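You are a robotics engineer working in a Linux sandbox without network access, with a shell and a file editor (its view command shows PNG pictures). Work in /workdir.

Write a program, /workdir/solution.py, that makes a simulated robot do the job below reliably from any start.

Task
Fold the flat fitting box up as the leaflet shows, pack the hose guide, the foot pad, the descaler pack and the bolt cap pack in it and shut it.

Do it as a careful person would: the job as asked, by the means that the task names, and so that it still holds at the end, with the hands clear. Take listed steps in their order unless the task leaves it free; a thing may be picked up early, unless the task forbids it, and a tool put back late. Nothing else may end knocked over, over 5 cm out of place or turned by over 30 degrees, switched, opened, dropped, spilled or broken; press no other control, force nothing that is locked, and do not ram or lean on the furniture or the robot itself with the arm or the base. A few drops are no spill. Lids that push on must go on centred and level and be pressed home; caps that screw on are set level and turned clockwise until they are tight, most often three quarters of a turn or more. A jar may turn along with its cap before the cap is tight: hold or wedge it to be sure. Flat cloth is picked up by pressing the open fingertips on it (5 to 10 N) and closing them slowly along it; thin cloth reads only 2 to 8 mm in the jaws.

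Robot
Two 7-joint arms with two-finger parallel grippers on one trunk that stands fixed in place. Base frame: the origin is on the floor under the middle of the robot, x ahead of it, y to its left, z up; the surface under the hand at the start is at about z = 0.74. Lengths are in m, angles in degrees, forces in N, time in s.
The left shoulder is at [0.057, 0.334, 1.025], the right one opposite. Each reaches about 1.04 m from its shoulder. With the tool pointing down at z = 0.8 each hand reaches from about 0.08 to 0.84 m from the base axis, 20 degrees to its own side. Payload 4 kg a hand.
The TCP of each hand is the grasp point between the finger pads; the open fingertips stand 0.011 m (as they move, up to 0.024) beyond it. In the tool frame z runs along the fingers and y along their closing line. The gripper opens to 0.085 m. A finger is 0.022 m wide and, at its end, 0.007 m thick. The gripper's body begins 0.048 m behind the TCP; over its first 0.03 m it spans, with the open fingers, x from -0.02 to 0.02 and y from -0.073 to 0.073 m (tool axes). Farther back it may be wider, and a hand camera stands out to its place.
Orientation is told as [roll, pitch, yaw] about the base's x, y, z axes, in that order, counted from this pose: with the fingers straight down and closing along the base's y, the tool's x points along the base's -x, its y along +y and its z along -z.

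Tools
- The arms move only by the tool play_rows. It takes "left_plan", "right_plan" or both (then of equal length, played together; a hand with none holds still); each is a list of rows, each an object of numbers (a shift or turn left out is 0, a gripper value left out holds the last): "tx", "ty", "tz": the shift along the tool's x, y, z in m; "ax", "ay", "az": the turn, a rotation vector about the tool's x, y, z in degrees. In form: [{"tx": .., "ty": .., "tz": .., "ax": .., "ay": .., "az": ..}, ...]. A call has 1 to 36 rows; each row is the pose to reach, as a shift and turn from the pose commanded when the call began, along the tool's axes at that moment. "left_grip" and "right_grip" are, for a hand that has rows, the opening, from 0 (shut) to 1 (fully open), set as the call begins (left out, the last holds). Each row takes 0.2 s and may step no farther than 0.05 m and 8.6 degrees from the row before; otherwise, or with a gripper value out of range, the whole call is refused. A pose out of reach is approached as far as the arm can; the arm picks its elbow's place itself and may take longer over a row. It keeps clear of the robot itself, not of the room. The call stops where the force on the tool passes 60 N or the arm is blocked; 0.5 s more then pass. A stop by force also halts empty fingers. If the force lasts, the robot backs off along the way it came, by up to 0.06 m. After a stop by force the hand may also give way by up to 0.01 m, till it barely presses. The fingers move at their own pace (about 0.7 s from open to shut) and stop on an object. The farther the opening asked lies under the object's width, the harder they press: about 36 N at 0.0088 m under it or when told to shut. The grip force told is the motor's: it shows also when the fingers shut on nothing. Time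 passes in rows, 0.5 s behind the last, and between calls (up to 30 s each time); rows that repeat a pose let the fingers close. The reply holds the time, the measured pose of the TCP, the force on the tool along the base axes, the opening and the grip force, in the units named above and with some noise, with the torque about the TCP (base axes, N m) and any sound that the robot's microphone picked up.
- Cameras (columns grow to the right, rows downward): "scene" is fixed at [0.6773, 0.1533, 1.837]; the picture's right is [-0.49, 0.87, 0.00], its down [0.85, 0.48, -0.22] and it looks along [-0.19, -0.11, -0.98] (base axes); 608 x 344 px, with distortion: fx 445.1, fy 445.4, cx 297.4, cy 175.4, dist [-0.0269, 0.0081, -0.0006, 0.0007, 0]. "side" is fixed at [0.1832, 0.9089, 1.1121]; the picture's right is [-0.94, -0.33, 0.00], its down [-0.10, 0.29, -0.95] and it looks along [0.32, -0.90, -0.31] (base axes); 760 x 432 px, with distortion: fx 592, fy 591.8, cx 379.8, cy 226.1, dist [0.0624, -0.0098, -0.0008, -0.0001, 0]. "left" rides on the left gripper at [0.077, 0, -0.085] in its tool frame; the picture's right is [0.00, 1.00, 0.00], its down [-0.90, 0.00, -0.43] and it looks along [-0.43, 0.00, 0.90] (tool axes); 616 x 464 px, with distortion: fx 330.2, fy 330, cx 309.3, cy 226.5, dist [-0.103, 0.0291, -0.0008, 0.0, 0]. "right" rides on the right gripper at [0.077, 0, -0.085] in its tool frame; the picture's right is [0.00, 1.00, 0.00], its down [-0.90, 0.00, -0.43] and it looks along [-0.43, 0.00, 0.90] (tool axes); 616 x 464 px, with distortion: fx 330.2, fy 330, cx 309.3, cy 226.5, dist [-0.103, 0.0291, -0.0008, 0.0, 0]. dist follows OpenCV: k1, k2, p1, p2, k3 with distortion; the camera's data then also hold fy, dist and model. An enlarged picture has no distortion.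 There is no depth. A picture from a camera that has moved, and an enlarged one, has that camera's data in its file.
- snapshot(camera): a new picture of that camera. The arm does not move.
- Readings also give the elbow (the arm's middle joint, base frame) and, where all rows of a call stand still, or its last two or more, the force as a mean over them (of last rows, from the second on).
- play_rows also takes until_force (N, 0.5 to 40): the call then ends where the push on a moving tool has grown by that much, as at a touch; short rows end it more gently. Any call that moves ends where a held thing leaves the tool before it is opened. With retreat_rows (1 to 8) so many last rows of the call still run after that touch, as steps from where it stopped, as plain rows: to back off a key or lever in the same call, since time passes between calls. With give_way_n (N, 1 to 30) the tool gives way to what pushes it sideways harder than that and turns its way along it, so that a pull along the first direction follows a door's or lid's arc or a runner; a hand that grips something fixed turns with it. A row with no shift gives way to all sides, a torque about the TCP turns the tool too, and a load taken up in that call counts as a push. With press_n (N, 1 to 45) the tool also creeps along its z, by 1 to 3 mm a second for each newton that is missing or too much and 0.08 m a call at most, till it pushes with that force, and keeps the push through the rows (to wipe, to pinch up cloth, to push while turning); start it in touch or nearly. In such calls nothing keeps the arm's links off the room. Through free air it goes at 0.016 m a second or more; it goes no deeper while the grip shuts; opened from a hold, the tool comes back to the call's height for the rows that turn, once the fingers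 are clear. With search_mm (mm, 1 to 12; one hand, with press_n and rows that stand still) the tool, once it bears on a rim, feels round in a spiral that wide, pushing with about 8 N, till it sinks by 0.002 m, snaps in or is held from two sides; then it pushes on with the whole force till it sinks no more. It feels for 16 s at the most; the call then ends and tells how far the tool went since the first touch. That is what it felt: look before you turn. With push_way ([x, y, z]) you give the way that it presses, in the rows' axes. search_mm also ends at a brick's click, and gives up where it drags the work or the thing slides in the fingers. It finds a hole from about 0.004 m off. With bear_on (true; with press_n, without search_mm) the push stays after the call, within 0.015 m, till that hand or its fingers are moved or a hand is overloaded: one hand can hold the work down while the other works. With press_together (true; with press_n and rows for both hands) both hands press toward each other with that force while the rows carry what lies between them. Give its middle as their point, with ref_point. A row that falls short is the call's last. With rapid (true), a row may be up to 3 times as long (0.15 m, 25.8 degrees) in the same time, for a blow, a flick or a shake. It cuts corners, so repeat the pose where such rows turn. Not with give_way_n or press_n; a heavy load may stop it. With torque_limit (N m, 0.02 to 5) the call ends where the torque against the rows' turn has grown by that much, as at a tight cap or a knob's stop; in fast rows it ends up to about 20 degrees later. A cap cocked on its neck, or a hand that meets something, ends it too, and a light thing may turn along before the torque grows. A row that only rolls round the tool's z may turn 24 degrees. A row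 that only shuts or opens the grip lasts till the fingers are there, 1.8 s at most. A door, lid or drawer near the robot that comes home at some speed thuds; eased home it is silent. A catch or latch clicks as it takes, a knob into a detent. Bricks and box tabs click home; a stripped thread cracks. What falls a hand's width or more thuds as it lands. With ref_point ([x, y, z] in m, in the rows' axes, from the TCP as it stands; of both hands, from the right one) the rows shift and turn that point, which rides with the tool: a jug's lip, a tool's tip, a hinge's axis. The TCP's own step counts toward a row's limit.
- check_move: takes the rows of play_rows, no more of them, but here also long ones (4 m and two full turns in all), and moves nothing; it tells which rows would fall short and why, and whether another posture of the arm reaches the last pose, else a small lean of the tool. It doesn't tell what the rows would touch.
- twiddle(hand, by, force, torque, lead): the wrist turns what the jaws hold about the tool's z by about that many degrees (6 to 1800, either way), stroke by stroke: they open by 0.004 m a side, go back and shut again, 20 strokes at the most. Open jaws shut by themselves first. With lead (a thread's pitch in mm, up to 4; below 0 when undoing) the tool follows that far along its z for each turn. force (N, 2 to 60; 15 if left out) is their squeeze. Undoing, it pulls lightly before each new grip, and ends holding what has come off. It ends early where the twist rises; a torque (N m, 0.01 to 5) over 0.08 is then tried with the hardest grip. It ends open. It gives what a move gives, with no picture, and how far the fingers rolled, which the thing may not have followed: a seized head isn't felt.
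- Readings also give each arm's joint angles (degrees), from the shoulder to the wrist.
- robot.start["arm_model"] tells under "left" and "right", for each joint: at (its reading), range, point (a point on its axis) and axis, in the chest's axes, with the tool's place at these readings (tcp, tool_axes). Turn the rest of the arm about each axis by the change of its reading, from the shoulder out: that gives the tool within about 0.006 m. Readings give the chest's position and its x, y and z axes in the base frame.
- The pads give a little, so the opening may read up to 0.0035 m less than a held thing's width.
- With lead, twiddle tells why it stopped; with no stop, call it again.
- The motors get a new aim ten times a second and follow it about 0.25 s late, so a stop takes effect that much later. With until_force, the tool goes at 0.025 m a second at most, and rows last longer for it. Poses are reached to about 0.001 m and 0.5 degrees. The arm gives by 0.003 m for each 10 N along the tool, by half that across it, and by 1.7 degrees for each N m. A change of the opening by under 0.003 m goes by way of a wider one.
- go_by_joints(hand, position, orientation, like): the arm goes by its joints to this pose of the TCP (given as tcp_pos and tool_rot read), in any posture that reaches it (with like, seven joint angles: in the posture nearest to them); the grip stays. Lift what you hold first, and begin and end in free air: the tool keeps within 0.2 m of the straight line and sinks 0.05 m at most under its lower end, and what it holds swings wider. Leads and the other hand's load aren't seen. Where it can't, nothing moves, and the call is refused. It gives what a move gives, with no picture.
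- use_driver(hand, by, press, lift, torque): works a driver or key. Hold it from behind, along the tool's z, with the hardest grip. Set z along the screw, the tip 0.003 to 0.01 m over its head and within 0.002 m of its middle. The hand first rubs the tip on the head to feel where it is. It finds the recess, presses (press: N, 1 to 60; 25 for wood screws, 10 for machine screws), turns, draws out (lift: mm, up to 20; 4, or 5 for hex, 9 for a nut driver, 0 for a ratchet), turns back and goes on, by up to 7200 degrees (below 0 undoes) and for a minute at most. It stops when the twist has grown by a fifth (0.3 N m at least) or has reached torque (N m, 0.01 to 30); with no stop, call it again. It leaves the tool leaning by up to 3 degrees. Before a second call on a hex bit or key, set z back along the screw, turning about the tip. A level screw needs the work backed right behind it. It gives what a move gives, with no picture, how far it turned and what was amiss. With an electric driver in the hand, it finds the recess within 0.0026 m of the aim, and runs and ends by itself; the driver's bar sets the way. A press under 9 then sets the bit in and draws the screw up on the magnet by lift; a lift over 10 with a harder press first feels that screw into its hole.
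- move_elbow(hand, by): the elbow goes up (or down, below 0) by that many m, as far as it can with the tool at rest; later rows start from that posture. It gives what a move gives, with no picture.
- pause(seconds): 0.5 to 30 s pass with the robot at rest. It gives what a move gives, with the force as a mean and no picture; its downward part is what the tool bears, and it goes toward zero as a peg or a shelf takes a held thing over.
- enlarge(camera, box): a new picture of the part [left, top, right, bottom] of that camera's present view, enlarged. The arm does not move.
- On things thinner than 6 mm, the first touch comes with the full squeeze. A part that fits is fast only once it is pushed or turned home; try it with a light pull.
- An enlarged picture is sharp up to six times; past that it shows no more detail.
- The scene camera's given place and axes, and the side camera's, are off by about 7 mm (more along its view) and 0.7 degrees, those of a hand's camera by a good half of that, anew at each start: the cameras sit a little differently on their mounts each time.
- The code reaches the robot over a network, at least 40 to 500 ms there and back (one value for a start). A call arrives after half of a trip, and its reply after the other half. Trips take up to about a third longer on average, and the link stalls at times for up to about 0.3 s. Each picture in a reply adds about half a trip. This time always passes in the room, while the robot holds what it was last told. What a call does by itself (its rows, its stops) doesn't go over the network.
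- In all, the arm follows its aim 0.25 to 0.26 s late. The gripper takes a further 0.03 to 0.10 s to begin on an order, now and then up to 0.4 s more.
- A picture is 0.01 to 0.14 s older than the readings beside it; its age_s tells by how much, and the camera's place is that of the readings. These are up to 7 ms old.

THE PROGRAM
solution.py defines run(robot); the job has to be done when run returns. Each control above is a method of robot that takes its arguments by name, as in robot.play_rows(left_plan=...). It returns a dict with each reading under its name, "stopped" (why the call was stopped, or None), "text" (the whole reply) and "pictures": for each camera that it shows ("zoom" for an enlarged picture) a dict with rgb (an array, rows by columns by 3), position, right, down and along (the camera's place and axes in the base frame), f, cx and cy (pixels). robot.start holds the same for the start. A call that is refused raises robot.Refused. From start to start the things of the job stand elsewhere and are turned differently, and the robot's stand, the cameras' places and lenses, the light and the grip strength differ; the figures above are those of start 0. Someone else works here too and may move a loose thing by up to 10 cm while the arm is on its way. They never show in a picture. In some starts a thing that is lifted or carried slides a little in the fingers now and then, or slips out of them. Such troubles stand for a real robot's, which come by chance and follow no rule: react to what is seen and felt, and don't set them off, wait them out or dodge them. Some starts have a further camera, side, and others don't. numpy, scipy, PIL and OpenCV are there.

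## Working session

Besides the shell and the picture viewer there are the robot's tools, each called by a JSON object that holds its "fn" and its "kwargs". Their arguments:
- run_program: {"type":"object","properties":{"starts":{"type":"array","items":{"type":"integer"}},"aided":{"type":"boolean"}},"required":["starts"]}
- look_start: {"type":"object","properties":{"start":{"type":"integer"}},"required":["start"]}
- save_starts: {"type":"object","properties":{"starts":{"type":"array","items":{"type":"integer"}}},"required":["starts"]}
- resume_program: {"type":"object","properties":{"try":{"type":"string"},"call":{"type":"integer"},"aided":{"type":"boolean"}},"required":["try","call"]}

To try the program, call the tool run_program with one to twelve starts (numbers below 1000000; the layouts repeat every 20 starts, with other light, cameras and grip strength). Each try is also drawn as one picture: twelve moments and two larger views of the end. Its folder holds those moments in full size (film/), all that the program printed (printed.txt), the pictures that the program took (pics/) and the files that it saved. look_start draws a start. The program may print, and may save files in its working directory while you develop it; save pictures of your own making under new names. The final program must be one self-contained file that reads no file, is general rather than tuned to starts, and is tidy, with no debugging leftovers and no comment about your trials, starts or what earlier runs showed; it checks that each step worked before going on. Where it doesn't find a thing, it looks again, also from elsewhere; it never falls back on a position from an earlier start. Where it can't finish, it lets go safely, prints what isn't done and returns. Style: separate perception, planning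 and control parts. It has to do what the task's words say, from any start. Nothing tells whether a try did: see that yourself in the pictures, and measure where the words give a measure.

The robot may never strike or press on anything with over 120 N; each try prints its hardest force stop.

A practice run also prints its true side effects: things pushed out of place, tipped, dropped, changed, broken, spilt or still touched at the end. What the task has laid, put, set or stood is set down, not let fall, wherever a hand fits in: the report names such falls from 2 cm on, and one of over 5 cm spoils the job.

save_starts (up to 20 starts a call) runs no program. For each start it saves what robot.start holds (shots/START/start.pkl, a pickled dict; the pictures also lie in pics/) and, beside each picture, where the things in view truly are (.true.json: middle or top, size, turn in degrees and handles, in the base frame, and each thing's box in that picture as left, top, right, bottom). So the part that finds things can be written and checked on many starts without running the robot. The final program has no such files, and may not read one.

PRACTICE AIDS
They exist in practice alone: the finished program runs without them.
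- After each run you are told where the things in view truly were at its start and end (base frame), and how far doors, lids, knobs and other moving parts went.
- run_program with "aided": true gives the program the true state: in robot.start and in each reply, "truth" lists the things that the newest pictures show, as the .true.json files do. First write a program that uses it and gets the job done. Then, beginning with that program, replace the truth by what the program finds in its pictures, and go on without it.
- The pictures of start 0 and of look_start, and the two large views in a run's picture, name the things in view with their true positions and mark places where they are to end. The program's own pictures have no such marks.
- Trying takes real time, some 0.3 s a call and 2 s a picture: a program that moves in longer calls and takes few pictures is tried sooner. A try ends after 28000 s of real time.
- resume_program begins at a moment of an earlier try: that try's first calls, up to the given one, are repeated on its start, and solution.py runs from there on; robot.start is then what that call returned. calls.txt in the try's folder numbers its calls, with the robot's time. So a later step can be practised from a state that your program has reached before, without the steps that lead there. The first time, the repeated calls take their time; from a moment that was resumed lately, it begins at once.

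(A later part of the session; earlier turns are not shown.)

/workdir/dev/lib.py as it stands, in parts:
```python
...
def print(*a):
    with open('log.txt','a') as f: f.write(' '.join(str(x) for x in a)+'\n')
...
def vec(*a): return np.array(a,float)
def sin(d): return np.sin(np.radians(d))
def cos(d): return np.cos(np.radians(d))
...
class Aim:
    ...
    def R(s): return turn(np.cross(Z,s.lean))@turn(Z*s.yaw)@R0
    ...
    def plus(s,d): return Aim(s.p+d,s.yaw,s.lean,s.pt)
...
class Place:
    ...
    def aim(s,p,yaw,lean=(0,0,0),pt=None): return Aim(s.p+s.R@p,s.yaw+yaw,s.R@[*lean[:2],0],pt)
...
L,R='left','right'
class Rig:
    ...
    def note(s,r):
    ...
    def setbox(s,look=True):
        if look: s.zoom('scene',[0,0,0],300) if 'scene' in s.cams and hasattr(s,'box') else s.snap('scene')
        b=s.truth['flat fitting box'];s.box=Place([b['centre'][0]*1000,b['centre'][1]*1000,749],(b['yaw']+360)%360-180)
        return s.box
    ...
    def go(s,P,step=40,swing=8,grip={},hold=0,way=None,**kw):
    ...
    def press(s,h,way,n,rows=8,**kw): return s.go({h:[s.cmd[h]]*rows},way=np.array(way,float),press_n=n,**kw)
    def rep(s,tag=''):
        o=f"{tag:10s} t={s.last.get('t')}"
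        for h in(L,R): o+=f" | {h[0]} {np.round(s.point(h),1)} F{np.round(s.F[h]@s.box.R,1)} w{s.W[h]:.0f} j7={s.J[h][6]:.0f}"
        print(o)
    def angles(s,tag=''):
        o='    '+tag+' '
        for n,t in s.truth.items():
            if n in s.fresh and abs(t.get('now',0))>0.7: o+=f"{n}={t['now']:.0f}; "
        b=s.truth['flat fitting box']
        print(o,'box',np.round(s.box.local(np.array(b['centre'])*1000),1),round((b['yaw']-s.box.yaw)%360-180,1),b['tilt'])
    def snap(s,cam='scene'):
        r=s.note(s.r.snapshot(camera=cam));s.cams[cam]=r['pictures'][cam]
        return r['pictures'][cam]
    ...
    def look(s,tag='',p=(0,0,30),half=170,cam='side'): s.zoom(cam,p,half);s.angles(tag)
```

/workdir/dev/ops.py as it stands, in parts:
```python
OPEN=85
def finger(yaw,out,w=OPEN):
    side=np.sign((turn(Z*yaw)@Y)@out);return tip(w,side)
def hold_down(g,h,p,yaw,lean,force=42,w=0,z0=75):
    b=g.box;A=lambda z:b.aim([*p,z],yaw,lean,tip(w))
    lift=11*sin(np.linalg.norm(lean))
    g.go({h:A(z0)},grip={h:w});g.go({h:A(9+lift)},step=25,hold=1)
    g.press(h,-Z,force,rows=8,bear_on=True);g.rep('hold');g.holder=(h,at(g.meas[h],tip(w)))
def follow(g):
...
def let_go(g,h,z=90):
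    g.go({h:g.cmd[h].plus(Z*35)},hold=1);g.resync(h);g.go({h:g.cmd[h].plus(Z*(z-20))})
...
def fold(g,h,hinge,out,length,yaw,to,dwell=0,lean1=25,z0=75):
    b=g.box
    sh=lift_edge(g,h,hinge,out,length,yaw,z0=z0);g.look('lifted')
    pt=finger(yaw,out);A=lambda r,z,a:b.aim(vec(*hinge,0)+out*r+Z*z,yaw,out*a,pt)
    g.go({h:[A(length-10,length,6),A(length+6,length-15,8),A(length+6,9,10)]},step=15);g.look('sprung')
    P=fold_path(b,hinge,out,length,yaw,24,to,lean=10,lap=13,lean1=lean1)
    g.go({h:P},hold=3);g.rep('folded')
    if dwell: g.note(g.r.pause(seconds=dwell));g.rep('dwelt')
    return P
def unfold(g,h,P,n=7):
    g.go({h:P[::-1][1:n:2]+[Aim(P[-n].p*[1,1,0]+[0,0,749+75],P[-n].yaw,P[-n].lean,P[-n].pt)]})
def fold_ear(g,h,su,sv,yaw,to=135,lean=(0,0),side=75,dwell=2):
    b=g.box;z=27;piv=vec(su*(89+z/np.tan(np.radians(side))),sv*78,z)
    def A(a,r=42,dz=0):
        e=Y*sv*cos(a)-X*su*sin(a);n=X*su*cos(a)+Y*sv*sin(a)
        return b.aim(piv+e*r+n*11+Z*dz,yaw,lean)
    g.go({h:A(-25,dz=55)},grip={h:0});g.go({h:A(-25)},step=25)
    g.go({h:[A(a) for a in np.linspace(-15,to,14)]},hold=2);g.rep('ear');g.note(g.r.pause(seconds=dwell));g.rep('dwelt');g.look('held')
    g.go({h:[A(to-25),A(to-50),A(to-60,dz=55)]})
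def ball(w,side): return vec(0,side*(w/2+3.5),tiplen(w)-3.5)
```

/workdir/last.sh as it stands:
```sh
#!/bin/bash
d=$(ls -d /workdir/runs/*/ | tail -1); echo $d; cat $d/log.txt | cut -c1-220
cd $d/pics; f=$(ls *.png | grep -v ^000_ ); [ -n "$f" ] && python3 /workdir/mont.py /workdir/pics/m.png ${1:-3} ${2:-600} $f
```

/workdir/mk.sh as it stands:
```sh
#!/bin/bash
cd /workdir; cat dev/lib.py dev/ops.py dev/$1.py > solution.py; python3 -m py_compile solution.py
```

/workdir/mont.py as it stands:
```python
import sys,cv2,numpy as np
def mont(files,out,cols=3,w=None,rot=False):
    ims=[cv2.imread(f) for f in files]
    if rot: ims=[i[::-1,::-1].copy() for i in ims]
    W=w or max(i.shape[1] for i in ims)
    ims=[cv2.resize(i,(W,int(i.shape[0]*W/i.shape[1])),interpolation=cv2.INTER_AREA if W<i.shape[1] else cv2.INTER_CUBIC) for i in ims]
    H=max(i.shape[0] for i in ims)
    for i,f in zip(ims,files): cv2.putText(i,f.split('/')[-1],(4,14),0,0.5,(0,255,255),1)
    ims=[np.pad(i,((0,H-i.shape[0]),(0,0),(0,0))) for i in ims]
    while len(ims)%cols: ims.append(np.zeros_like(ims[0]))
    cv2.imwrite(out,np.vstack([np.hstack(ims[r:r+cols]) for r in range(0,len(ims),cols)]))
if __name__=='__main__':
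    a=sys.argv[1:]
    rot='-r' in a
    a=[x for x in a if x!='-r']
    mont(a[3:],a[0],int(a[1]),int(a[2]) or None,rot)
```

```bash
cd /workdir; python3 - <<'E'
s=open('dev/ops.py').read()
s=s.replace("""A(length+6,9,10)]},step=15);g.look('sprung')""","""A(length+6,12,10)]},step=15,hold=2);g.look('sprung')""")
s=s.replace("g.go({h:A(-25,dz=55)},grip={h:0});g.go({h:A(-25)},step=25)","g.go({h:A(-35,dz=55)},grip={h:0},hold=2);g.go({h:A(-35)},step=25)")
open('dev/ops.py','w').write(s)
E
cat > dev/e1.py <<'E'
def run(robot):
    g=Rig(robot);g.setbox(False);b=g.box
    g.go({R:b.aim([0,-50,120],0,-Y*35),L:b.aim([100,40,120],90)},grip={R:0})
    hold_down(g,R,(0,-45),0,-Y*35)
    P=fold(g,L,(89,35),X,53,90,158,dwell=4,lean1=30);g.look('held');unfold(g,L,P,10);g.look('free')
    g.go({L:b.aim([0,90,130],0,Y*35)},grip={L:0});let_go(g,R)
    g.go({R:b.aim([-100,-50,120],-90)});b=g.setbox()
    hold_down(g,L,(0,45),0,Y*35)
    P=fold(g,R,(-89,-35),-X,53,-90,165,dwell=4,lean1=30);g.look('held');unfold(g,R,P,11);g.look('free')
    b=g.setbox(False)
    fold_ear(g,R,-1,-1,-90,lean=-Y*10,side=88);g.look('free')
    fold_ear(g,R,1,-1,-90,lean=-Y*10,side=88);g.look('free')
    g.go({R:b.aim([0,-90,130],0,-Y*35)});let_go(g,L)
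    g.go({L:b.aim([100,120,120],90)});b=g.setbox()
    hold_down(g,R,(0,-35),0,-Y*30)
    fold_ear(g,L,1,1,90,lean=Y*10,side=88);g.look('free')
    fold_ear(g,L,-1,1,90,lean=Y*10,side=88);g.look('free')
    g.go({L:b.aim([0,200,100],0)},grip={L:85});g.look('end')
E
./mk.sh e1
```

```text
(no output)
```

{"fn": "run_program", "kwargs": {"starts": [0], "aided": true}}

```text
start 0: the program ran to its end; ended at 137 s after 76 calls; force stops 1, the hardest at 60 N; side effects: fitbox is still touched; picture: runs/018_start0/film.png
truly, at the start (base frame, m): flat fitting box middle [0.544, 0.112, 0.75], turned -177.0 degrees; hose guide middle [0.635, 0.36, 0.757], turned -113.0 degrees; flat fitting box inside top [0.544, 0.11, 0.752], turned -177.0 degrees; foot pad middle [0.516, 0.437, 0.757], turned 99.0 degrees; descaler pack middle [0.615, -0.373, 0.757], turned -59.0 degrees; bolt cap pack middle [0.46, -0.355, 0.757], turned 102.0 degrees; flat fitting box inner wall middle [0.535, 0.279, 0.75], turned to -0.0 degrees (shut 90.0, open 0.0); flat fitting box wall top middle [0.537, 0.25, 0.75], turned to -0.0 degrees (shut 90.0, open 0.0); flat fitting box right front ear middle [0.423, 0.213, 0.75], turned to -0.0 degrees (shut 90.0, open 0.0); flat fitting box front wall middle [0.538, 0.22, 0.75], turned to -0.0 degrees (shut 90.0, open 0.0); flat fitting box right side middle [0.428, 0.106, 0.75], turned to -0.0 degrees (shut 90.0, open 0.0); flat fitting box left front ear middle [0.654, 0.225, 0.75], turned to -0.0 degrees (shut 90.0, open 0.0); flat fitting box right lid wing middle [0.45, -0.108, 0.75], turned to 0.0 degrees (shut 90.0, open 0.0); flat fitting box left side middle [0.659, 0.118, 0.75], turned to -0.0 degrees (shut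 90.0, open 0.0); flat fitting box lid flap middle [0.56, -0.197, 0.75], turned to 0.0 degrees (shut 90.0, open 0.0); flat fitting box lid middle [0.555, -0.099, 0.75], turned to 0.0 degrees (shut 90.0, open 0.0)
truly, at the end (base frame, m): flat fitting box middle [0.548, 0.118, 0.75], turned -162.0 degrees; hose guide middle [0.635, 0.36, 0.757], turned -113.0 degrees; flat fitting box inside top [0.548, 0.116, 0.752], turned -162.0 degrees; foot pad middle [0.516, 0.437, 0.757], turned 99.0 degrees; descaler pack middle [0.615, -0.373, 0.757], turned -59.0 degrees; bolt cap pack middle [0.46, -0.355, 0.757], turned 102.0 degrees; flat fitting box back wall middle [0.581, 0.015, 0.75], turned to 0.0 degrees (shut 90.0, open 0.0); fitting box kit board middle [0.638, 0.048, 0.744], turned -87.0 degrees; flat fitting box left side middle [0.635, 0.147, 0.777], turned to 83.2 degrees (shut 90.0, open 0.0); flat fitting box left back ear middle [0.672, 0.046, 0.776], turned to -6.8 degrees (shut 90.0, open 0.0); flat fitting box right side middle [0.453, 0.087, 0.775], turned to 67.8 degrees (shut 90.0, open 0.0); flat fitting box right back ear middle [0.489, -0.014, 0.776], turned to 5.1 degrees (shut 90.0, open 0.0); flat fitting box inner wall middle [0.495, 0.277, 0.751], turned to 1.0 degrees (shut 90.0, open 0.0); flat fitting box wall top middle [0.505, 0.249, 0.751], turned to 0.7 degrees (shut 90.0, open 0.0); flat fitting box left front ear middle [0.601, 0.249, 0.777], turned to 1.4 degrees (shut 90.0, open 0.0); flat fitting box front wall middle [0.514, 0.221, 0.751], turned to 0.1 degrees (shut 90.0, open 0.0)
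truly, parts that move: flat fitting box inner wall turns from 90 (shut) to 0 (open) degrees: -0 at the start, -0 to 1.1 on the way, 1 at the end; flat fitting box wall top turns from 90 (shut) to 0 (open) degrees: -0 at the start, -0 to 0.7 on the way, 0.7 at the end; flat fitting box right front ear turns from 90 (shut) to 0 (open) degrees: -0 at the start, -27.9 to -0 on the way, -8.9 at the end; flat fitting box front wall turns from 90 (shut) to 0 (open) degrees: -0 at the start, -0 to 4.1 on the way, 0.1 at the end; flat fitting box right side turns from 90 (shut) to 0 (open) degrees: -0 at the start, -0 to 146.9 on the way, 67.8 at the end; flat fitting box left front ear turns from 90 (shut) to 0 (open) degrees: -0 at the start, -20.5 to 1.4 on the way, 1.4 at the end; flat fitting box right lid wing turns from 90 (shut) to 0 (open) degrees: 0 at the start, 0 to 0.6 on the way, 0.6 at the end; flat fitting box left side turns from 90 (shut) to 0 (open) degrees: -0 at the start, -0 to 143.7 on the way, 83.2 at the end
```

```bash
cd /workdir; ./last.sh 5 360 | grep -v "^down\|^edge\|^hold" | cut -c1-150
```

```text
/workdir/runs/018_start0/
lifted     t=17.9 | l [109.4  36.5  49.4] F[5.4 0.6 4.3] w85 j7=51 | r [  0.  -41.1   4.1] F[-8.3 -6.4 41.3] w0 j7=147
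    lifted left side=67;  box [1.2 2.9 1. ] 1.0 0
  resync left [-6.7  0.1 -1.7]
    sprung left side=32;  box [1.2 2.9 1. ] 1.0 0
folded     t=25.7 | l [59.7 34.1 24.8] F[ 8.3 -0.4  7.7] w86 j7=59 | r [  0.9 -40.5   4.2] F[-6.9 -4.7 40.5] w0 j7=147
dwelt      t=30.3 | l [59.1 34.3 23.9] F[7.4 0.2 7. ] w86 j7=59 | r [  1.  -40.3   4.2] F[-6.8 -4.6 40.3] w0 j7=147
    held left front ear=-20; left side=144; left back ear=-20;  box [1.2 3.9 1. ] 1.0 0
    free left front ear=-7; left side=83; left back ear=-7;  box [2.2 3.9 1. ] 1.0 0
  SHORT right (np.float64(20.405913880848882), np.float64(0.2448776644952754)) [-3.5, 65.5, -50.3, 86.1, 22.7, 29.9, 145.4]
lifted     t=56.5 | l [ 3.7 41.8  4.6] F[-4.5  4.  40. ] w0 j7=141 | r [-106.6  -37.3   48.6] F[-7.  -4.5  7.5] w86 j7=41
    lifted right side=65; left front ear=-7; left side=83;  box [ 3.9 -1.3  1. ] 0.0 0
  resync right [ 6.  -2.7 -2.5]
    sprung right side=31; left front ear=-7; left side=83;  box [ 3.9 -1.3  1. ] 0.0 0
folded     t=64.5 | l [ 4.2 41.5  4.6] F[-4.   3.5 40.9] w0 j7=142 | r [-54.6 -32.4  21.2] F[-10.4  -3.   11.5] w86 j7=16
dwelt      t=69.1 | l [ 4.6 41.6  4.3] F[-3.3  3.1 40.9] w0 j7=142 | r [-53.9 -32.8  20.2] F[-8.1 -1.5  9.2] w86 j7=16
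    held right front ear=-28; right side=147; left front ear=-7; left side=83; right back ear=-28;  box [ 4.9 -1.3  1. ] 1.0 0
    free right front ear=-12; right side=85; left front ear=-7; left side=83; right back ear=-12;  box [ 4.9 -1.3  1. ] 1.0 0
  resync right [ 1.5 -1.   1.3]
  SHORT right (np.float64(30.544897171936547), np.float64(4.516349627259009)) [26.0, 48.8, -16.4, 82.5, 6.7, 49.2, 53.3]
ear        t=77.7 | l [ 7.6 50.9  5.6] F[ 4.2 14.5 41.7] w0 j7=142 | r [-70.1 -83.1  28.7] F[-13.6 -28.5  14.6] w0 j7=53
dwelt      t=80.3 | l [ 8.1 51.9  5.5] F[ 4.3 15.5 41.7] w0 j7=142 | r [-69.3 -82.2  28.2] F[-14.  -28.3  14.4] w0 j7=54
    held right front ear=-12; front wall=4; right side=114; left front ear=-7; left side=83; back wall=-10; right back ear=25;  box [11.9 10.   5. ] 5
  SHORT right (np.float64(24.44468015703256), np.float64(4.388785641836514)) [20.3, 43.3, -20.7, 84.2, 5.1, 45.5, 57.8]
    free right front ear=-12; front wall=1; right side=85; left front ear=-7; left side=83; right back ear=4;  box [17.  10.6  1. ] 7.0 0
  resync right [-2.4 -0.6 -1.5]
ear        t=90.7 | l [ 9.9 49.9  4.4] F[ 7.1 11.6 41.6] w0 j7=142 | r [ 53.3 -56.7  27.3] F[-0.3  0.   0.3] w0 j7=59
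dwelt      t=93.2 | l [ 9.7 49.7  4.4] F[ 6.8 11.5 41.7] w0 j7=142 | r [ 53.9 -56.5  26.4] F[-0.3 -0.1 -0.1] w0 j7=59
    held right front ear=-12; front wall=1; right side=85; left front ear=-7; left side=72; left back ear=-8;  box [15.8  8.7  1. ] 7.0 0
    free right front ear=-12; front wall=1; right side=85; left front ear=-7; left side=72; left back ear=-8;  box [15.8  8.7  1. ] 7.0 0
  SHORT left (np.float64(15.845121028047357), np.float64(0.24487766449526668)) [-38.5, 70.8, -66.4, 101.2, 44.4, 36.8, 140.6]
   >> stops so far: 1, the hardest at 60 N
  STOP stopped in row 16 (right hand): the force on the tool passed its limit at 60 N (the readings are from after the stop); the commanded pose is no
ear        t=115.8 | l [65.9 76.1 33.7] F[12.  28.5 14.7] w0 j7=50 | r [  4.3 -37.2   4.9] F[-12.1 -11.8  41.8] w0 j7=154
   >> stops so far: 1, the hardest at 60 N
dwelt      t=118.4 | l [66.  75.5 33.3] F[1.4 1.3 1.4] w0 j7=50 | r [  4.3 -36.6   5.3] F[-1.2 -0.9  4.2] w0 j7=154
    held inner wall=1; right side=77; left side=129; right back ear=5; left back ear=-7;  box [-1.6 -2.7  1. ] 3.0 0
   >> stops so far: 1, the hardest at 60 N
    free inner wall=1; right side=77; left front ear=1; left side=83; right back ear=5; left back ear=-7;  box [-7.3 -0.5  1. ] 5.0 0
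   >> stops so far: 1, the hardest at 60 N
  resync left [0.3 5.6 5.2]
   >> stops so far: 1, the hardest at 60 N
   >> stops so far: 1, the hardest at 60 N
ear        t=128.5 | l [-53.2  55.6  27.8] F[-0.2  0.1 -0.2] w0 j7=42 | r [  4.1 -37.    4.8] F[-1.2 -0.3  3.9] w0 j7=154
   >> stops so far: 1, the hardest at 60 N
dwelt      t=131.1 | l [-53.3  55.7  27.6] F[-0.   0.1  0. ] w0 j7=42 | r [  4.1 -37.    4.8] F[-1.1 -0.3  4.1] w0 j7=154
    held inner wall=1; right front ear=-9; right side=68; left side=83; right back ear=5; left back ear=-7;  box [-8.2 -0.3  1. ] 6.0 0
   >> stops so far: 1, the hardest at 60 N
    free inner wall=1; right front ear=-9; right side=68; left side=83; right back ear=5; left back ear=-7;  box [-8.2 -0.3  1. ] 6.0 0
   >> stops so far: 1, the hardest at 60 N
    end inner wall=1; right side=68; left front ear=1; left side=83; right back ear=5; left back ear=-7;  box [-8.2 -0.3  1. ] 6.0 0
```

```bash
cd /workdir; cat > lay.py <<'E'
import json,glob,pickle,numpy as np
LAY=[]
for i in range(20):
    T={}
    for f in glob.glob(f'shots/{i}/pics/*.true.json'):
        for t in json.load(open(f))['things']: T[t['name']]=t
    LAY.append(T)
if __name__=='__main__':
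  for i,T in enumerate(LAY):
    b=T['flat fitting box'];c=np.array(b['centre'][:2])*1000;a=np.radians(b['yaw']-180)
    Rm=np.array([[np.cos(a),-np.sin(a)],[np.sin(a),np.cos(a)]])
    s=pickle.load(open(f'shots/{i}/start.pkl','rb'));ch=np.array(s['chest position'])*1000
    def d(p,sg):
        w=c+Rm@p;return int(np.linalg.norm([w[0]-57-ch[0],w[1]-334*sg-ch[1],749+5+320-ch[2]]))
    it=' '.join(f"{n[:4]}({Rm.T@(np.array(T[n]['centre'][:2])*1000-c)}".replace('\n','') for n in())
    o=f"{i:2d} {c} z{b['centre'][2]} yaw{(b['yaw']+360)%360-180:4.0f} chest{ch.round()} "
    for n,p in(('farside',(106,0)),('fbear',(125,-110)),('ffear',(125,110)),('fwing',(94,-225)),('flap',(0,-300)),('inner',(0,155))):
        o+=f"| {n} L{d(p,1)} R{d(p,-1)} "
    print(o)
  for i,T in enumerate(LAY):
    b=T['flat fitting box'];c=np.array(b['centre'][:2])*1000;a=np.radians(b['yaw']-180)
    Rm=np.array([[np.cos(a),-np.sin(a)],[np.sin(a),np.cos(a)]])
    print(i,*[f"{n[:4]}{(Rm.T@(np.array(T[n]['centre'][:2])*1000-c)).round()}" for n in('hose guide','foot pad','descaler pack','bolt cap pack') if n in T])
E
python3 lay.py
```

```text
 0 [544. 112.] z0.75 yaw   3 chest[   0.   -0. 1025.] | farside L633 R746 | fbear L699 R707 | ffear L617 R828 | fwing L740 R636 | flap L726 R525 | inner L486 R769 
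 1 [550.  99.] z0.75 yaw   0 chest[   0.   -0. 1025.] | farside L645 R740 | fbear L709 R698 | ffear L632 R824 | fwing L747 R624 | flap L728 R512 | inner L501 R768 
 2 [592. 107.] z0.75 yaw  -4 chest[   0.    0. 1025.] | farside L683 R775 | fbear L739 R728 | ffear L680 R860 | fwing L766 R649 | flap L737 R535 | inner L552 R809 
 3 [523. 104.] z0.75 yaw  -1 chest[   0.   -0. 1025.] | farside L619 R720 | fbear L682 R674 | ffear L607 R807 | fwing L721 R596 | flap L703 R483 | inner L477 R757 
 4 [451.   5.] z0.75 yaw  -4 chest[   0.    0. 1025.] | farside L604 R601 | fbear L680 R558 | ffear L575 R687 | fwing L734 R486 | flap L732 R378 | inner L443 R640 
 5 [511. 103.] z0.75 yaw  -6 chest[   0.    0. 1025.] | farside L611 R704 | fbear L669 R650 | ffear L606 R796 | fwing L701 R564 | flap L679 R447 | inner L478 R756 
 6 [450. 160.] z0.75 yaw   3 chest[  -0.    0. 1025.] | farside L528 R707 | fbear L594 R655 | ffear L517 R798 | fwing L637 R571 | flap L627 R455 | inner L388 R756 
 7 [478.  92.] z0.75 yaw   2 chest[   0.    0. 1025.] | farside L580 R681 | fbear L652 R638 | ffear L558 R766 | fwing L700 R563 | flap L694 R452 | inner L427 R715 
 8 [489. -52.] z0.75 yaw   3 chest[   0.   -0. 1025.] | farside L660 R611 | fbear L747 R592 | ffear L615 R681 | fwing L811 R543 | flap L820 R450 | inner L485 R610 
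 9 [448. 146.] z0.75 yaw  -3 chest[   0.    0. 1025.] | farside L535 R688 | fbear L595 R628 | ffear L530 R783 | fwing L632 R537 | flap L617 R419 | inner L403 R751 
10 [455. 208.] z0.75 yaw  -3 chest[  -0.   -0. 1025.] | farside L523 R737 | fbear L573 R671 | ffear L531 R835 | fwing L599 R574 | flap L574 R455 | inner L410 R807 
11 [434. 205.] z0.75 yaw  -3 chest[  -0.    0. 1025.] | farside L503 R721 | fbear L555 R653 | ffear L510 R820 | fwing L584 R555 | flap L562 R436 | inner L389 R795 
12 [568.  71.] z0.75 yaw  -4 chest[   0.    0. 1025.] | farside L675 R735 | fbear L736 R691 | ffear L665 R819 | fwing L770 R616 | flap L747 R503 | inner L535 R766 
13 [441.  45.] z0.75 yaw  -1 chest[  -0.   -0. 1025.] | farside L571 R620 | fbear L648 R575 | ffear L544 R707 | fwing L702 R500 | flap L701 R390 | inner L412 R661 
14 [497.  77.] z0.75 yaw   1 chest[   0.    0. 1025.] | farside L604 R686 | fbear L675 R644 | ffear L583 R769 | fwing L722 R571 | flap L714 R461 | inner L451 R716 
15 [422. 162.] z0.75 yaw   2 chest[   0.    0. 1025.] | farside L502 R688 | fbear L568 R631 | ffear L491 R781 | fwing L612 R543 | flap L605 R426 | inner L363 R745 
16 [432.  71.] z0.75 yaw   1 chest[  -0.    0. 1025.] | farside L549 R632 | fbear L626 R585 | ffear L522 R719 | fwing L680 R509 | flap L681 R397 | inner L390 R674 
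17 [487.  20.] z0.75 yaw  -2 chest[  -0.    0. 1025.] | farside L625 R642 | fbear L699 R603 | ffear L598 R725 | fwing L750 R533 | flap L745 R425 | inner L466 R671 
18 [440.  61.] z0.75 yaw   2 chest[   0.   -0. 1025.] | farside L560 R632 | fbear L638 R589 | ffear L530 R718 | fwing L694 R517 | flap L696 R407 | inner L398 R668 
19 [463. 122.] z0.75 yaw   0 chest[   0.   -0. 1025.] | farside L556 R687 | fbear L622 R635 | ffear L542 R777 | fwing L665 R553 | flap L655 R437 | inner L412 R735 
0 hose[104. 243.] foot[-11. 326.] desc[  46. -488.] bolt[-108. -462.]
1 hose[-48. 273.] foot[135. 246.] desc[  98. -384.] bolt[ -79. -470.]
2 hose[133. 206.] foot[-147.  245.] desc[ 121. -427.] bolt[-121. -482.]
3 hose[151. 301.] foot[ 19. 277.] desc[ 135. -432.] bolt[-107. -444.]
4 hose[138. 234.] foot[ 38. 375.] desc[ -99. -477.] bolt[ -24. -389.]
5 hose[-28. 240.] foot[-128.  299.] desc[  41. -478.] bolt[ 148. -420.]
6 hose[-148.  218.] foot[-121.  299.] desc[   4. -473.] bolt[ -86. -379.]
7 hose[-143.  273.] foot[ 44. 318.] desc[ 117. -439.] bolt[-148. -336.]
8 hose[122. 306.] foot[-147.  248.] desc[ 151. -419.] bolt[ -53. -442.]
9 hose[ 31. 283.] foot[113. 296.] desc[  89. -429.] bolt[-105. -476.]
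10 hose[122. 225.] foot[  2. 265.] desc[  18. -382.] bolt[ 150. -392.]
11 hose[108. 343.] foot[-159.  208.] desc[ 112. -442.] bolt[-119. -371.]
12 hose[ 42. 265.] foot[-87. 281.] desc[  69. -383.] bolt[ -82. -431.]
13 hose[107. 340.] foot[-74. 345.] desc[-124. -396.] bolt[ -87. -496.]
14 hose[ 75. 307.] foot[-54. 260.] desc[ 140. -443.] bolt[-141. -394.]
15 hose[-31. 305.] foot[-136.  287.] desc[ 150. -436.] bolt[-121. -406.]
16 hose[137. 208.] foot[ 23. 341.] desc[  23. -448.] bolt[ 109. -387.]
17 hose[ 24. 371.] foot[-121.  299.] desc[ 113. -364.] bolt[  55. -497.]
18 hose[-23. 237.] foot[-98. 345.] desc[ -40. -499.] bolt[ -84. -411.]
19 hose[ 90. 229.] foot[-56. 309.] desc[ 116. -382.] bolt[ -91. -390.]
```

```bash
cd /workdir; sed -n 30,42p runs/018_start0/calls.txt; python3 - <<'E'
s=open('dev/ops.py').read()
i=s.index('def fold_ear');j=s.index('def ball')
s=s[:i]+'''def fold_ear(g,h,su,sv,to=150,side=84,dwell=3):
    b=g.box
    def A(a,r=43,dz=0):
        z=10+10*max(0,sin(a));piv=vec(su*(89+z/np.tan(np.radians(side))),sv*78,z)
        e=Y*sv*cos(a)-X*su*sin(a);n=X*su*cos(a)+Y*sv*sin(a)
        return b.aim(piv+e*r+n*(11*abs(cos(a))+6*abs(sin(a))+1.5)+Z*dz,0,Y*sv*15+X*su*3*cos(a))
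    g.go({h:A(-30,dz=65)},grip={h:0},hold=2);g.go({h:A(-30)},step=25)
    g.go({h:[A(a) for a in np.linspace(-20,40,7)]},hold=2);g.rep('ear40');g.look('40')
    g.go({h:[A(a) for a in np.linspace(50,to,11)]},hold=2);g.rep('ear');g.note(g.r.pause(seconds=dwell));g.look('held')
    g.go({h:[A(to-25),A(to-50),A(to-65,dz=10),A(to-70,dz=60)]})
'''+s[j:]
s=s.replace("g.press(h,-Z,force,rows=8,bear_on=True)","g.press(h,-Z,force,rows=8 if force>30 else 10,bear_on=True)")
open('dev/ops.py','w').write(s)
E
cat > dev/e4.py <<'E'
def run(robot):
    g=Rig(robot,{R:-90});g.snap('side');b=g.setbox()
    g.go({R:g.cmd[R].plus(Z*40)});g.go({R:b.aim([-100,-110,120],0,-Y*15)},grip={R:0});b=g.setbox()
    fold_ear(g,R,-1,-1);g.look('free');b=g.setbox(False)
    fold_ear(g,R,1,-1);g.look('free')
    g.go({R:b.aim([0,-90,130],0,-Y*35)});let_go(g,L)
    g.go({L:b.aim([100,120,120],0,Y*15)});b=g.setbox()
    hold_down(g,R,(0,-35),0,-Y*30,20);b=g.setbox()
    fold_ear(g,L,1,1);g.look('free');b=g.setbox(False)
    fold_ear(g,L,-1,1);g.look('free')
    g.go({L:b.aim([0,200,100],0)},grip={L:85});g.look('end')
E
./mk.sh e4
```

```text
30 56.5 s play_rows
31 56.5 s enlarge
32 58.8 s play_rows
33 58.9 s enlarge
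34 64.5 s play_rows
35 69.1 s pause
36 69.2 s enlarge
37 71.0 s play_rows
38 71.1 s enlarge
39 72.7 s play_rows
40 73.9 s play_rows
41 77.7 s play_rows
42 80.3 s pause
```

{"fn": "resume_program", "kwargs": {"try": "018_start0", "call": 37, "aided": true}}

```text
start 0: the program ran to its end; ended at 146 s after 52 calls; force stops 0; side effects: fitbox is still touched; picture: runs/019_start0/film.png
truly, at the start (base frame, m): flat fitting box middle [0.544, 0.112, 0.75], turned -177.0 degrees; hose guide middle [0.635, 0.36, 0.757], turned -113.0 degrees; flat fitting box inside top [0.544, 0.11, 0.752], turned -177.0 degrees; foot pad middle [0.516, 0.437, 0.757], turned 99.0 degrees; descaler pack middle [0.615, -0.373, 0.757], turned -59.0 degrees; bolt cap pack middle [0.46, -0.355, 0.757], turned 102.0 degrees; flat fitting box inner wall middle [0.535, 0.279, 0.75], turned to -0.0 degrees (shut 90.0, open 0.0); flat fitting box wall top middle [0.537, 0.25, 0.75], turned to -0.0 degrees (shut 90.0, open 0.0); flat fitting box right front ear middle [0.423, 0.213, 0.75], turned to -0.0 degrees (shut 90.0, open 0.0); flat fitting box front wall middle [0.538, 0.22, 0.75], turned to -0.0 degrees (shut 90.0, open 0.0); flat fitting box right side middle [0.428, 0.106, 0.75], turned to -0.0 degrees (shut 90.0, open 0.0); flat fitting box left front ear middle [0.654, 0.225, 0.75], turned to -0.0 degrees (shut 90.0, open 0.0); flat fitting box right lid wing middle [0.45, -0.108, 0.75], turned to 0.0 degrees (shut 90.0, open 0.0); flat fitting box left side middle [0.659, 0.118, 0.75], turned to -0.0 degrees (shut 90.0, open 0.0); flat fitting box lid flap middle [0.56, -0.197, 0.75], turned to 0.0 degrees (shut 90.0, open 0.0); flat fitting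 box lid middle [0.555, -0.099, 0.75], turned to 0.0 degrees (shut 90.0, open 0.0)
truly, at the end (base frame, m): flat fitting box middle [0.55, 0.116, 0.75], turned -175.0 degrees; hose guide middle [0.635, 0.36, 0.757], turned -113.0 degrees; flat fitting box inside top [0.55, 0.114, 0.752], turned -175.0 degrees; foot pad middle [0.516, 0.437, 0.757], turned 99.0 degrees; descaler pack middle [0.616, -0.373, 0.757], turned -60.0 degrees; bolt cap pack middle [0.46, -0.355, 0.757], turned 102.0 degrees; flat fitting box back wall middle [0.56, 0.008, 0.75], turned to 0.1 degrees (shut 90.0, open 0.0); flat fitting box right back ear middle [0.494, 0.03, 0.781], turned to 85.4 degrees (shut 90.0, open 0.0); flat fitting box left back ear middle [0.622, 0.041, 0.782], turned to 84.3 degrees (shut 90.0, open 0.0); fitting box kit board middle [0.638, 0.048, 0.744], turned -87.0 degrees; flat fitting box right side middle [0.458, 0.107, 0.777], turned to 82.0 degrees (shut 90.0, open 0.0); flat fitting box left side middle [0.644, 0.124, 0.777], turned to 79.5 degrees (shut 90.0, open 0.0); flat fitting box inner wall middle [0.535, 0.282, 0.751], turned to -0.0 degrees (shut 90.0, open 0.0); flat fitting box wall top middle [0.538, 0.253, 0.751], turned to -0.0 degrees (shut 90.0, open 0.0); flat fitting box right front ear middle [0.479, 0.191, 0.781], turned to 84.2 degrees (shut 90.0, open 0.0); flat fitting box left front ear middle [0.608, 0.202, 0.782], turned to 85.3 degrees (shut 90.0, open 0.0)
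truly, parts that move: flat fitting box inner wall turns from 90 (shut) to 0 (open) degrees: -0 at the start, -0 to -0 on the way, -0 at the end; flat fitting box wall top turns from 90 (shut) to 0 (open) degrees: -0 at the start, -0 to -0 on the way, -0 at the end; flat fitting box right front ear turns from 90 (shut) to 0 (open) degrees: -0 at the start, -27.9 to 147 on the way, 84.2 at the end; flat fitting box front wall turns from 90 (shut) to 0 (open) degrees: -0 at the start, -0 to 0.1 on the way, 0.1 at the end; flat fitting box right side turns from 90 (shut) to 0 (open) degrees: -0 at the start, -0 to 146.9 on the way, 82 at the end; flat fitting box left front ear turns from 90 (shut) to 0 (open) degrees: -0 at the start, -20.5 to 149 on the way, 85.3 at the end; flat fitting box right lid wing turns from 90 (shut) to 0 (open) degrees: 0 at the start, 0 to 0.1 on the way, 0.1 at the end; flat fitting box left side turns from 90 (shut) to 0 (open) degrees: -0 at the start, -0 to 143.7 on the way, 79.5 at the end
```

```bash
cd /workdir; ./last.sh 5 360 | grep -v "^down\|^edge" | cut -c1-150
```

```text
/workdir/runs/019_start0/
ear40      t=80.5 | l [ 0.7 42.6  4.4] F[-2.6  3.2 41. ] w0 j7=142 | r [ -74.9 -120.1   15.2] F[-0.7 -0.7 -0.3] w0 j7=131
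    40 right side=85; left front ear=-7; left side=83; right front ear=-12; right back ear=38;  box [0. 0. 1.] 0.0 0
ear        t=83.8 | l [ 0.8 42.6  4.4] F[-2.6  2.5 40.8] w0 j7=142 | r [-57.3 -48.2  15.4] F[0.8 0.1 0.2] w0 j7=132
    held right side=82; left front ear=-7; left side=83; right front ear=-12; right back ear=149;  box [0. 0. 1.] 0.0 0
    free right side=81; left front ear=-7; left side=83; right front ear=-12; right back ear=86;  box [0. 0. 1.] 0.0 0
  resync right [ 1.1 -1.2 -1.3]
ear40      t=95.0 | l [ 1.  42.3  4.4] F[-2.4  2.1 40.5] w0 j7=142 | r [  71.8 -119.9   17.3] F[ 0.7 -0.3 -0.2] w0 j7=148
    40 right side=81; left front ear=-7; left side=85; right front ear=-12; left back ear=42;  box [-0.1 -1.   1. ] 0.0 0
ear        t=98.3 | l [ 1.1 42.4  4.4] F[-1.9  2.1 40.7] w0 j7=142 | r [ 55.7 -48.2  15.9] F[-0.1 -0.4  0. ] w0 j7=139
    held right side=81; left front ear=-7; left side=81; right front ear=-12; left back ear=148;  box [ 0.9 -1.1  1. ] 0.0 0
    free right side=81; left front ear=-7; left side=80; right front ear=-12; left back ear=84;  box [ 0.9 -1.1  1. ] 0.0 0
  SHORT left (np.float64(12.756382126602022), np.float64(1.1439300169901652)) [-38.4, 70.9, -66.6, 100.6, 44.2, 37.2, 140.8]
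hold       t=114.3 | l [ 98.4 118.6 120.3] F[0.1 0.1 0.2] w0 j7=144 | r [ -0.6 -35.3   3.8] F[-3.8 -3.5 14.7] w0 j7=148
  resync left [-2.4 -1.3 -0.5]
ear40      t=119.4 | l [ 74.9 120.7  17.2] F[ 1.  -0.1 -0.1] w0 j7=141 | r [ -0.2 -35.5   3.9] F[-4.2 -4.1 20.4] w0 j7=148
    40 right side=81; left front ear=39; left side=84; right back ear=85; left back ear=84;  box [ 1.  -0.1  1. ] 0.0 0
ear        t=122.7 | l [58.5 48.2 16.1] F[-0.1  0.2  0.1] w0 j7=129 | r [  0.1 -35.3   3.9] F[-3.6 -3.5 19.9] w0 j7=148
    held right side=81; left front ear=149; left side=81; right back ear=85; left back ear=84;  box [1.1 0.9 1. ] 0.0 0
    free right side=81; left front ear=85; left side=80; right back ear=85; left back ear=84;  box [2.1 0.8 1. ] 0.0 0
ear40      t=135.4 | l [-72.6 121.   17.3] F[-0.4  0.5  0. ] w0 j7=122 | r [ -1.  -35.6   3.9] F[-2.6 -2.2 19. ] w0 j7=148
    40 right side=86; left side=80; right front ear=40; right back ear=85; left back ear=84;  box [0. 0. 1.] 0.0 0
  resync left [1.  1.7 0.9]
ear        t=138.7 | l [-55.7  49.2  15.9] F[ 0.2  0.4 -0. ] w0 j7=121 | r [ -0.9 -35.5   3.9] F[-2.4 -2.1 18.6] w0 j7=148
    held right side=84; left front ear=85; left side=80; right front ear=147; right back ear=85; left back ear=84;  box [0. 0. 1.] 0.0 0
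    free right side=82; left side=80; right front ear=84; right back ear=85; left back ear=84;  box [0. 0. 1.] 0.0 0
    end right side=82; left front ear=85; left side=80; right front ear=84; right back ear=85; left back ear=84;  box [0.1 1.  1. ] 0.0 0
```

```bash
cd /workdir; tail -2 runs/019_start0/calls.txt; cat > dev/e3.py <<'E'
def run(robot):
    g=Rig(robot);g.snap('scene');g.snap('side');b=g.setbox();g.angles('start')
    lk=lambda t:(g.rep(t),g.look(t,(0,80,40),130))
    g.press(R,-Z,40,rows=8,bear_on=True)
    h=L;out=Y;pt=finger(0,out)
    A=lambda v,z,a:b.aim([0,v,z],0,out*a,pt)
    g.go({h:A(197.5,75,5)},grip={h:OPEN},hold=2);g.go({h:A(197.5,4,5)},step=25,hold=1)
    g.press(h,-Z,3,rows=7);g.rep('down')
    g.press(h,-b.R@out,7,rows=14);g.rep('edge')
    c=g.cmd[h]
    g.go({h:[Aim(c.p+b.R@vec(0,r*cos(a)-110,r*sin(a)),c.yaw,c.lean*al/5,c.pt) for a,r,al in((8,109.7,5),(16,109.3,5),(25,109,5),(35,109,5),(45,109,5))]},step=50,hold=2);lk('45')
    g.go({h:[Aim(c.p+b.R@vec(0,r*cos(a)-110,r*sin(a)),c.yaw,c.lean*al/5,c.pt) for a,r,al in((52,106,13),(58,102,21),(64,97,28),(75,92,28),(88,90,28))]},step=50,hold=2);lk('88')
    g.go({h:[A(81.5+90*cos(a),1.5+90*sin(a),28) for a in(70,50,35)]+[A(190,70,25),A(230,70,25)]},hold=2);lk('free')
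    w=48
    B=lambda v,z,al,w=w:b.aim([0,v,z],0,Y*al,ball(w,-1))
    g.go({L:B(165,60,20)},grip={L:w},hold=2)
    def arc(cv,cz,r,a,al,w=w): return B(cv+r*cos(a)+5.5*sin(a),cz+r*sin(a)-5.5*cos(a),al,w)
    g.go({L:[arc(81.5,1.5,84,a,20) for a in(45,60,75,90)]},hold=2);lk('90')
    for a in(110,130,150,170):
        g.go({L:[arc(80,55,31,a-10,15),arc(80,55,31,a,15)]},hold=2);lk(str(a))
    for v,z,al in((44,55,10),(40,45,5),(36,35,0),(35,25,0)):
        g.go({L:B(v,z,al)},hold=2);lk(f'{v},{z}')
E
./mk.sh e3
```

```text
88 145.6 s play_rows
89 145.7 s enlarge
```

{"fn": "resume_program", "kwargs": {"try": "019_start0", "call": 88, "aided": true}}

```text
start 0: the program ran to its end; ended at 178 s after 33 calls; force stops 0; side effects: fitbox is still touched; picture: runs/020_start0/film.png
truly, at the start (base frame, m): flat fitting box middle [0.544, 0.112, 0.75], turned -177.0 degrees; hose guide middle [0.635, 0.36, 0.757], turned -113.0 degrees; flat fitting box inside top [0.544, 0.11, 0.752], turned -177.0 degrees; foot pad middle [0.516, 0.437, 0.757], turned 99.0 degrees; descaler pack middle [0.615, -0.373, 0.757], turned -59.0 degrees; bolt cap pack middle [0.46, -0.355, 0.757], turned 102.0 degrees; flat fitting box inner wall middle [0.535, 0.279, 0.75], turned to -0.0 degrees (shut 90.0, open 0.0); flat fitting box wall top middle [0.537, 0.25, 0.75], turned to -0.0 degrees (shut 90.0, open 0.0); flat fitting box right front ear middle [0.423, 0.213, 0.75], turned to -0.0 degrees (shut 90.0, open 0.0); flat fitting box front wall middle [0.538, 0.22, 0.75], turned to -0.0 degrees (shut 90.0, open 0.0); flat fitting box right side middle [0.428, 0.106, 0.75], turned to -0.0 degrees (shut 90.0, open 0.0); flat fitting box left front ear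 middle [0.654, 0.225, 0.75], turned to -0.0 degrees (shut 90.0, open 0.0); flat fitting box right lid wing middle [0.45, -0.108, 0.75], turned to 0.0 degrees (shut 90.0, open 0.0); flat fitting box left side middle [0.659, 0.118, 0.75], turned to -0.0 degrees (shut 90.0, open 0.0); flat fitting box lid flap middle [0.56, -0.197, 0.75], turned to 0.0 degrees (shut 90.0, open 0.0); flat fitting box lid middle [0.555, -0.099, 0.75], turned to 0.0 degrees (shut 90.0, open 0.0)
truly, at the end (base frame, m): flat fitting box middle [0.552, 0.118, 0.75], turned -174.0 degrees; hose guide middle [0.635, 0.36, 0.757], turned -113.0 degrees; flat fitting box inside top [0.552, 0.116, 0.752], turned -174.0 degrees; foot pad middle [0.516, 0.437, 0.757], turned 99.0 degrees; descaler pack middle [0.616, -0.373, 0.757], turned -60.0 degrees; bolt cap pack middle [0.461, -0.355, 0.757], turned 102.0 degrees; flat fitting box front wall middle [0.541, 0.225, 0.754], turned to 7.0 degrees (shut 90.0, open 0.0); flat fitting box back wall middle [0.563, 0.01, 0.75], turned to 0.3 degrees (shut 90.0, open 0.0); flat fitting box right front ear middle [0.481, 0.192, 0.781], turned to 84.2 degrees (shut 90.0, open 0.0); flat fitting box left front ear middle [0.609, 0.205, 0.782], turned to 85.2 degrees (shut 90.0, open 0.0); flat fitting box right back ear middle [0.497, 0.031, 0.781], turned to 85.4 degrees (shut 90.0, open 0.0); flat fitting box left back ear middle [0.625, 0.044, 0.782], turned to 84.2 degrees (shut 90.0, open 0.0); flat fitting box wall top middle [0.538, 0.255, 0.757], turned to -1.4 degrees (shut 90.0, open 0.0); fitting box kit board middle [0.638, 0.048, 0.744], turned -87.0 degrees; flat fitting box right side middle [0.46, 0.108, 0.777], turned to 81.9 degrees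 (shut 90.0, open 0.0); flat fitting box left side middle [0.646, 0.127, 0.777], turned to 79.5 degrees (shut 90.0, open 0.0)
truly, parts that move: flat fitting box inner wall turns from 90 (shut) to 0 (open) degrees: -0 at the start, -1.1 to -0 on the way, -1.1 at the end; flat fitting box wall top turns from 90 (shut) to 0 (open) degrees: -0 at the start, -1.5 to -0 on the way, -1.4 at the end; flat fitting box right front ear turns from 90 (shut) to 0 (open) degrees: -0 at the start, -12.1 to 147 on the way, 84.2 at the end; flat fitting box front wall turns from 90 (shut) to 0 (open) degrees: -0 at the start, -0 to 7 on the way, 7 at the end; flat fitting box right side turns from 90 (shut) to 0 (open) degrees: -0 at the start, -0 to 85.8 on the way, 81.9 at the end; flat fitting box left front ear turns from 90 (shut) to 0 (open) degrees: -0 at the start, -7.1 to 149 on the way, 85.2 at the end; flat fitting box right lid wing turns from 90 (shut) to 0 (open) degrees: 0 at the start, 0 to 0.1 on the way, 0.1 at the end; flat fitting box left side turns from 90 (shut) to 0 (open) degrees: -0 at the start, -0 to 84.8 on the way, 79.5 at the end
```

```bash
cd /workdir; ./last.sh 5 360 | sed 's/[a-z]* back ear=[0-9]*; //g' | cut -c1-150
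```

```text
/workdir/runs/020_start0/
    start right side=82; left side=80; right front ear=84; left front ear=85;  box [0. 0. 1.] 0.0 0
  resync left [-1.7  1.3 -0.2]
down       t=152.9 | l [ -1.  198.2   0.8] F[-0.4 -0.4  1.8] w85 j7=127 | r [  0.1 -35.6   3.4] F[-6.3 -6.2 39.3] w0 j7=148
edge       t=156.3 | l [ -0.9 192.2   0.5] F[-0.3  5.1  4.1] w86 j7=125 | r [  0.4 -35.4   3.5] F[-5.7 -5.9 39.4] w0 j7=148
  resync left [ 0.4 -2.6 -1.4]
45         t=158.3 | l [ -1.5 155.7  76.4] F[-0.3  0.9  0.9] w85 j7=127 | r [  0.8 -35.4   3.4] F[-5.5 -5.8 39.6] w0 j7=148
    45 right side=82; inner wall=-1; wall top=-2; right front ear=84; left front ear=85; front wall=7;  box [1.1 0.9 1. ] 0.0 0
88         t=160.5 | l [-1.1 83.8 91.2] F[-0.1 -0.3  0. ] w85 j7=135 | r [  0.9 -35.2   3.5] F[-5.1 -5.  38.7] w0 j7=148
    88 right side=82; left side=80; wall top=-2; right front ear=84; left front ear=85; front wall=7;  box [1.1 0.9 1. ] 0.0 0
free       t=162.6 | l [  0.7 228.5  69.6] F[0.2 0.6 0.2] w85 j7=149 | r [  1.1 -35.1   3.5] F[-4.7 -4.7 38.7] w0 j7=148
    free right side=82; left side=80; inner wall=-1; wall top=-2; right front ear=84; front wall=7;  box [1.1 0.9 1. ] 1.0 0
  resync left [ 1.1 -1.6 -1. ]
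  resync left [-2.2  0.3  0.4]
90         t=165.7 | l [-2.1 87.5 85.9] F[ 0.2 -0.4 -0. ] w48 j7=136 | r [  1.3 -35.    3.6] F[-4.6 -4.9 38.7] w0 j7=148
    90 right side=82; inner wall=-1; wall top=-2; right front ear=84; left front ear=85; front wall=7;  box [2.1 0.8 1. ] 1.0 0
110        t=167.2 | l [ 0.9 74.7 86.1] F[ 0.1 -0.   0.2] w48 j7=133 | r [  1.4 -35.    3.6] F[-4.2 -4.7 38.4] w0 j7=148
    110 right side=82; inner wall=-1; wall top=-2; right front ear=84; left front ear=85; front wall=7;  box [2.1 0.8 1. ] 1.0 0
130        t=168.7 | l [ 0.8 64.5 81.2] F[ 0.  -0.1 -0.2] w48 j7=132 | r [  1.6 -34.9   3.6] F[-4.3 -4.2 38.6] w0 j7=148
    130 right side=82; left side=80; wall top=-2; right front ear=84; left front ear=85; front wall=7;  box [2.1 0.8 1. ] 1.0 0
150        t=170.2 | l [ 0.6 55.4 74.3] F[-0.1 -0.5 -0.3] w48 j7=130 | r [  1.7 -34.8   3.6] F[-3.5 -4.4 38.4] w0 j7=148
    150 right side=82; left side=80; wall top=-2; right front ear=84; left front ear=85; front wall=7;  box [2.1 0.8 1. ] 1.0 0
170        t=171.8 | l [ 1.  50.3 65. ] F[ 0.4  0.1 -0.4] w48 j7=130 | r [  1.8 -34.7   3.6] F[-3.6 -4.2 38.2] w0 j7=148
    170 right side=82; left side=80; wall top=-2; right front ear=84; left front ear=85; front wall=7;  box [2.2 1.8 1. ] 1.0 0
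44,55      t=173.1 | l [ 0.5 44.1 53.5] F[ 0.4  0.3 -0.6] w48 j7=126 | r [  1.8 -34.7   3.6] F[-3.4 -4.  38.3] w0 j7=148
    44,55 right side=82; left side=80; wall top=-2; right front ear=84; left front ear=85; front wall=7;  box [2.2 1.8 1. ] 1.0 0
  resync left [ 0.9 -0.3 -1.8]
40,45      t=175.2 | l [ 0.7 39.5 43.3] F[-0.  -0.  -0.3] w48 j7=123 | r [  1.9 -34.6   3.6] F[-3.6 -4.  38.6] w0 j7=148
    40,45 right side=82; left side=80; wall top=-2; right front ear=84; left front ear=85; front wall=7;  box [2.2 1.8 1. ] 1.0 0
36,35      t=176.5 | l [ 0.9 37.7 34.7] F[-0.3 -0.  -0.7] w48 j7=119 | r [  1.9 -34.3   3.6] F[-3.1 -4.4 38.3] w0 j7=148
    36,35 right side=82; left side=80; wall top=-1; right front ear=84; left front ear=85; front wall=7;  box [2.2 1.8 1. ] 1.0 0
35,25      t=177.8 | l [-0.  36.4 25.1] F[ 0.3 -0.1 -0.3] w48 j7=119 | r [  2.  -34.2   3.6] F[-3.1 -3.4 38.4] w0 j7=148
    35,25 right side=82; left side=80; wall top=-1; right front ear=84; left front ear=85; front wall=7;  box [2.2 1.8 1. ] 1.0 0
```

```bash
cd /workdir; sed -n 88,100p runs/020_start0/calls.txt; cat > dev/e3.py <<'E'
def run(robot):
    g=Rig(robot);g.snap('scene');g.snap('side');b=g.setbox();g.angles('start')
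    lk=lambda t:(g.rep(t),g.look(t,(0,80,40),130))
    g.press(R,-Z,40,rows=8,bear_on=True)
    h=L;out=Y;pt=finger(0,out)
    A=lambda v,z,a:b.aim([0,v,z],0,out*a,pt)
    g.go({h:A(197.5,75,5)},grip={h:OPEN},hold=2);g.go({h:A(197.5,4,5)},step=25,hold=1)
    g.press(h,-Z,3,rows=7);g.rep('down')
    g.press(h,-b.R@out,7,rows=14);g.rep('edge')
    for k in range(4):
        c=g.cmd[h];a0=12*k
        g.go({h:[Aim(c.p+b.R@vec(0,110*(cos(a)-cos(a0)),110*(sin(a)-sin(a0))),c.yaw,c.lean,c.pt) for a in a0+vec(3,6,9,12)]},press_n=6,way=-b.R@out);lk(str(a0+12))
E
./mk.sh e3
```

```text
88 145.6 s play_rows
89 145.7 s snapshot
90 145.8 s snapshot
91 145.9 s snapshot
92 148.2 s play_rows
93 149.6 s play_rows
94 151.0 s play_rows
95 152.9 s play_rows
96 156.3 s play_rows
97 158.3 s play_rows
98 158.4 s enlarge
99 160.5 s play_rows
100 160.6 s enlarge
```

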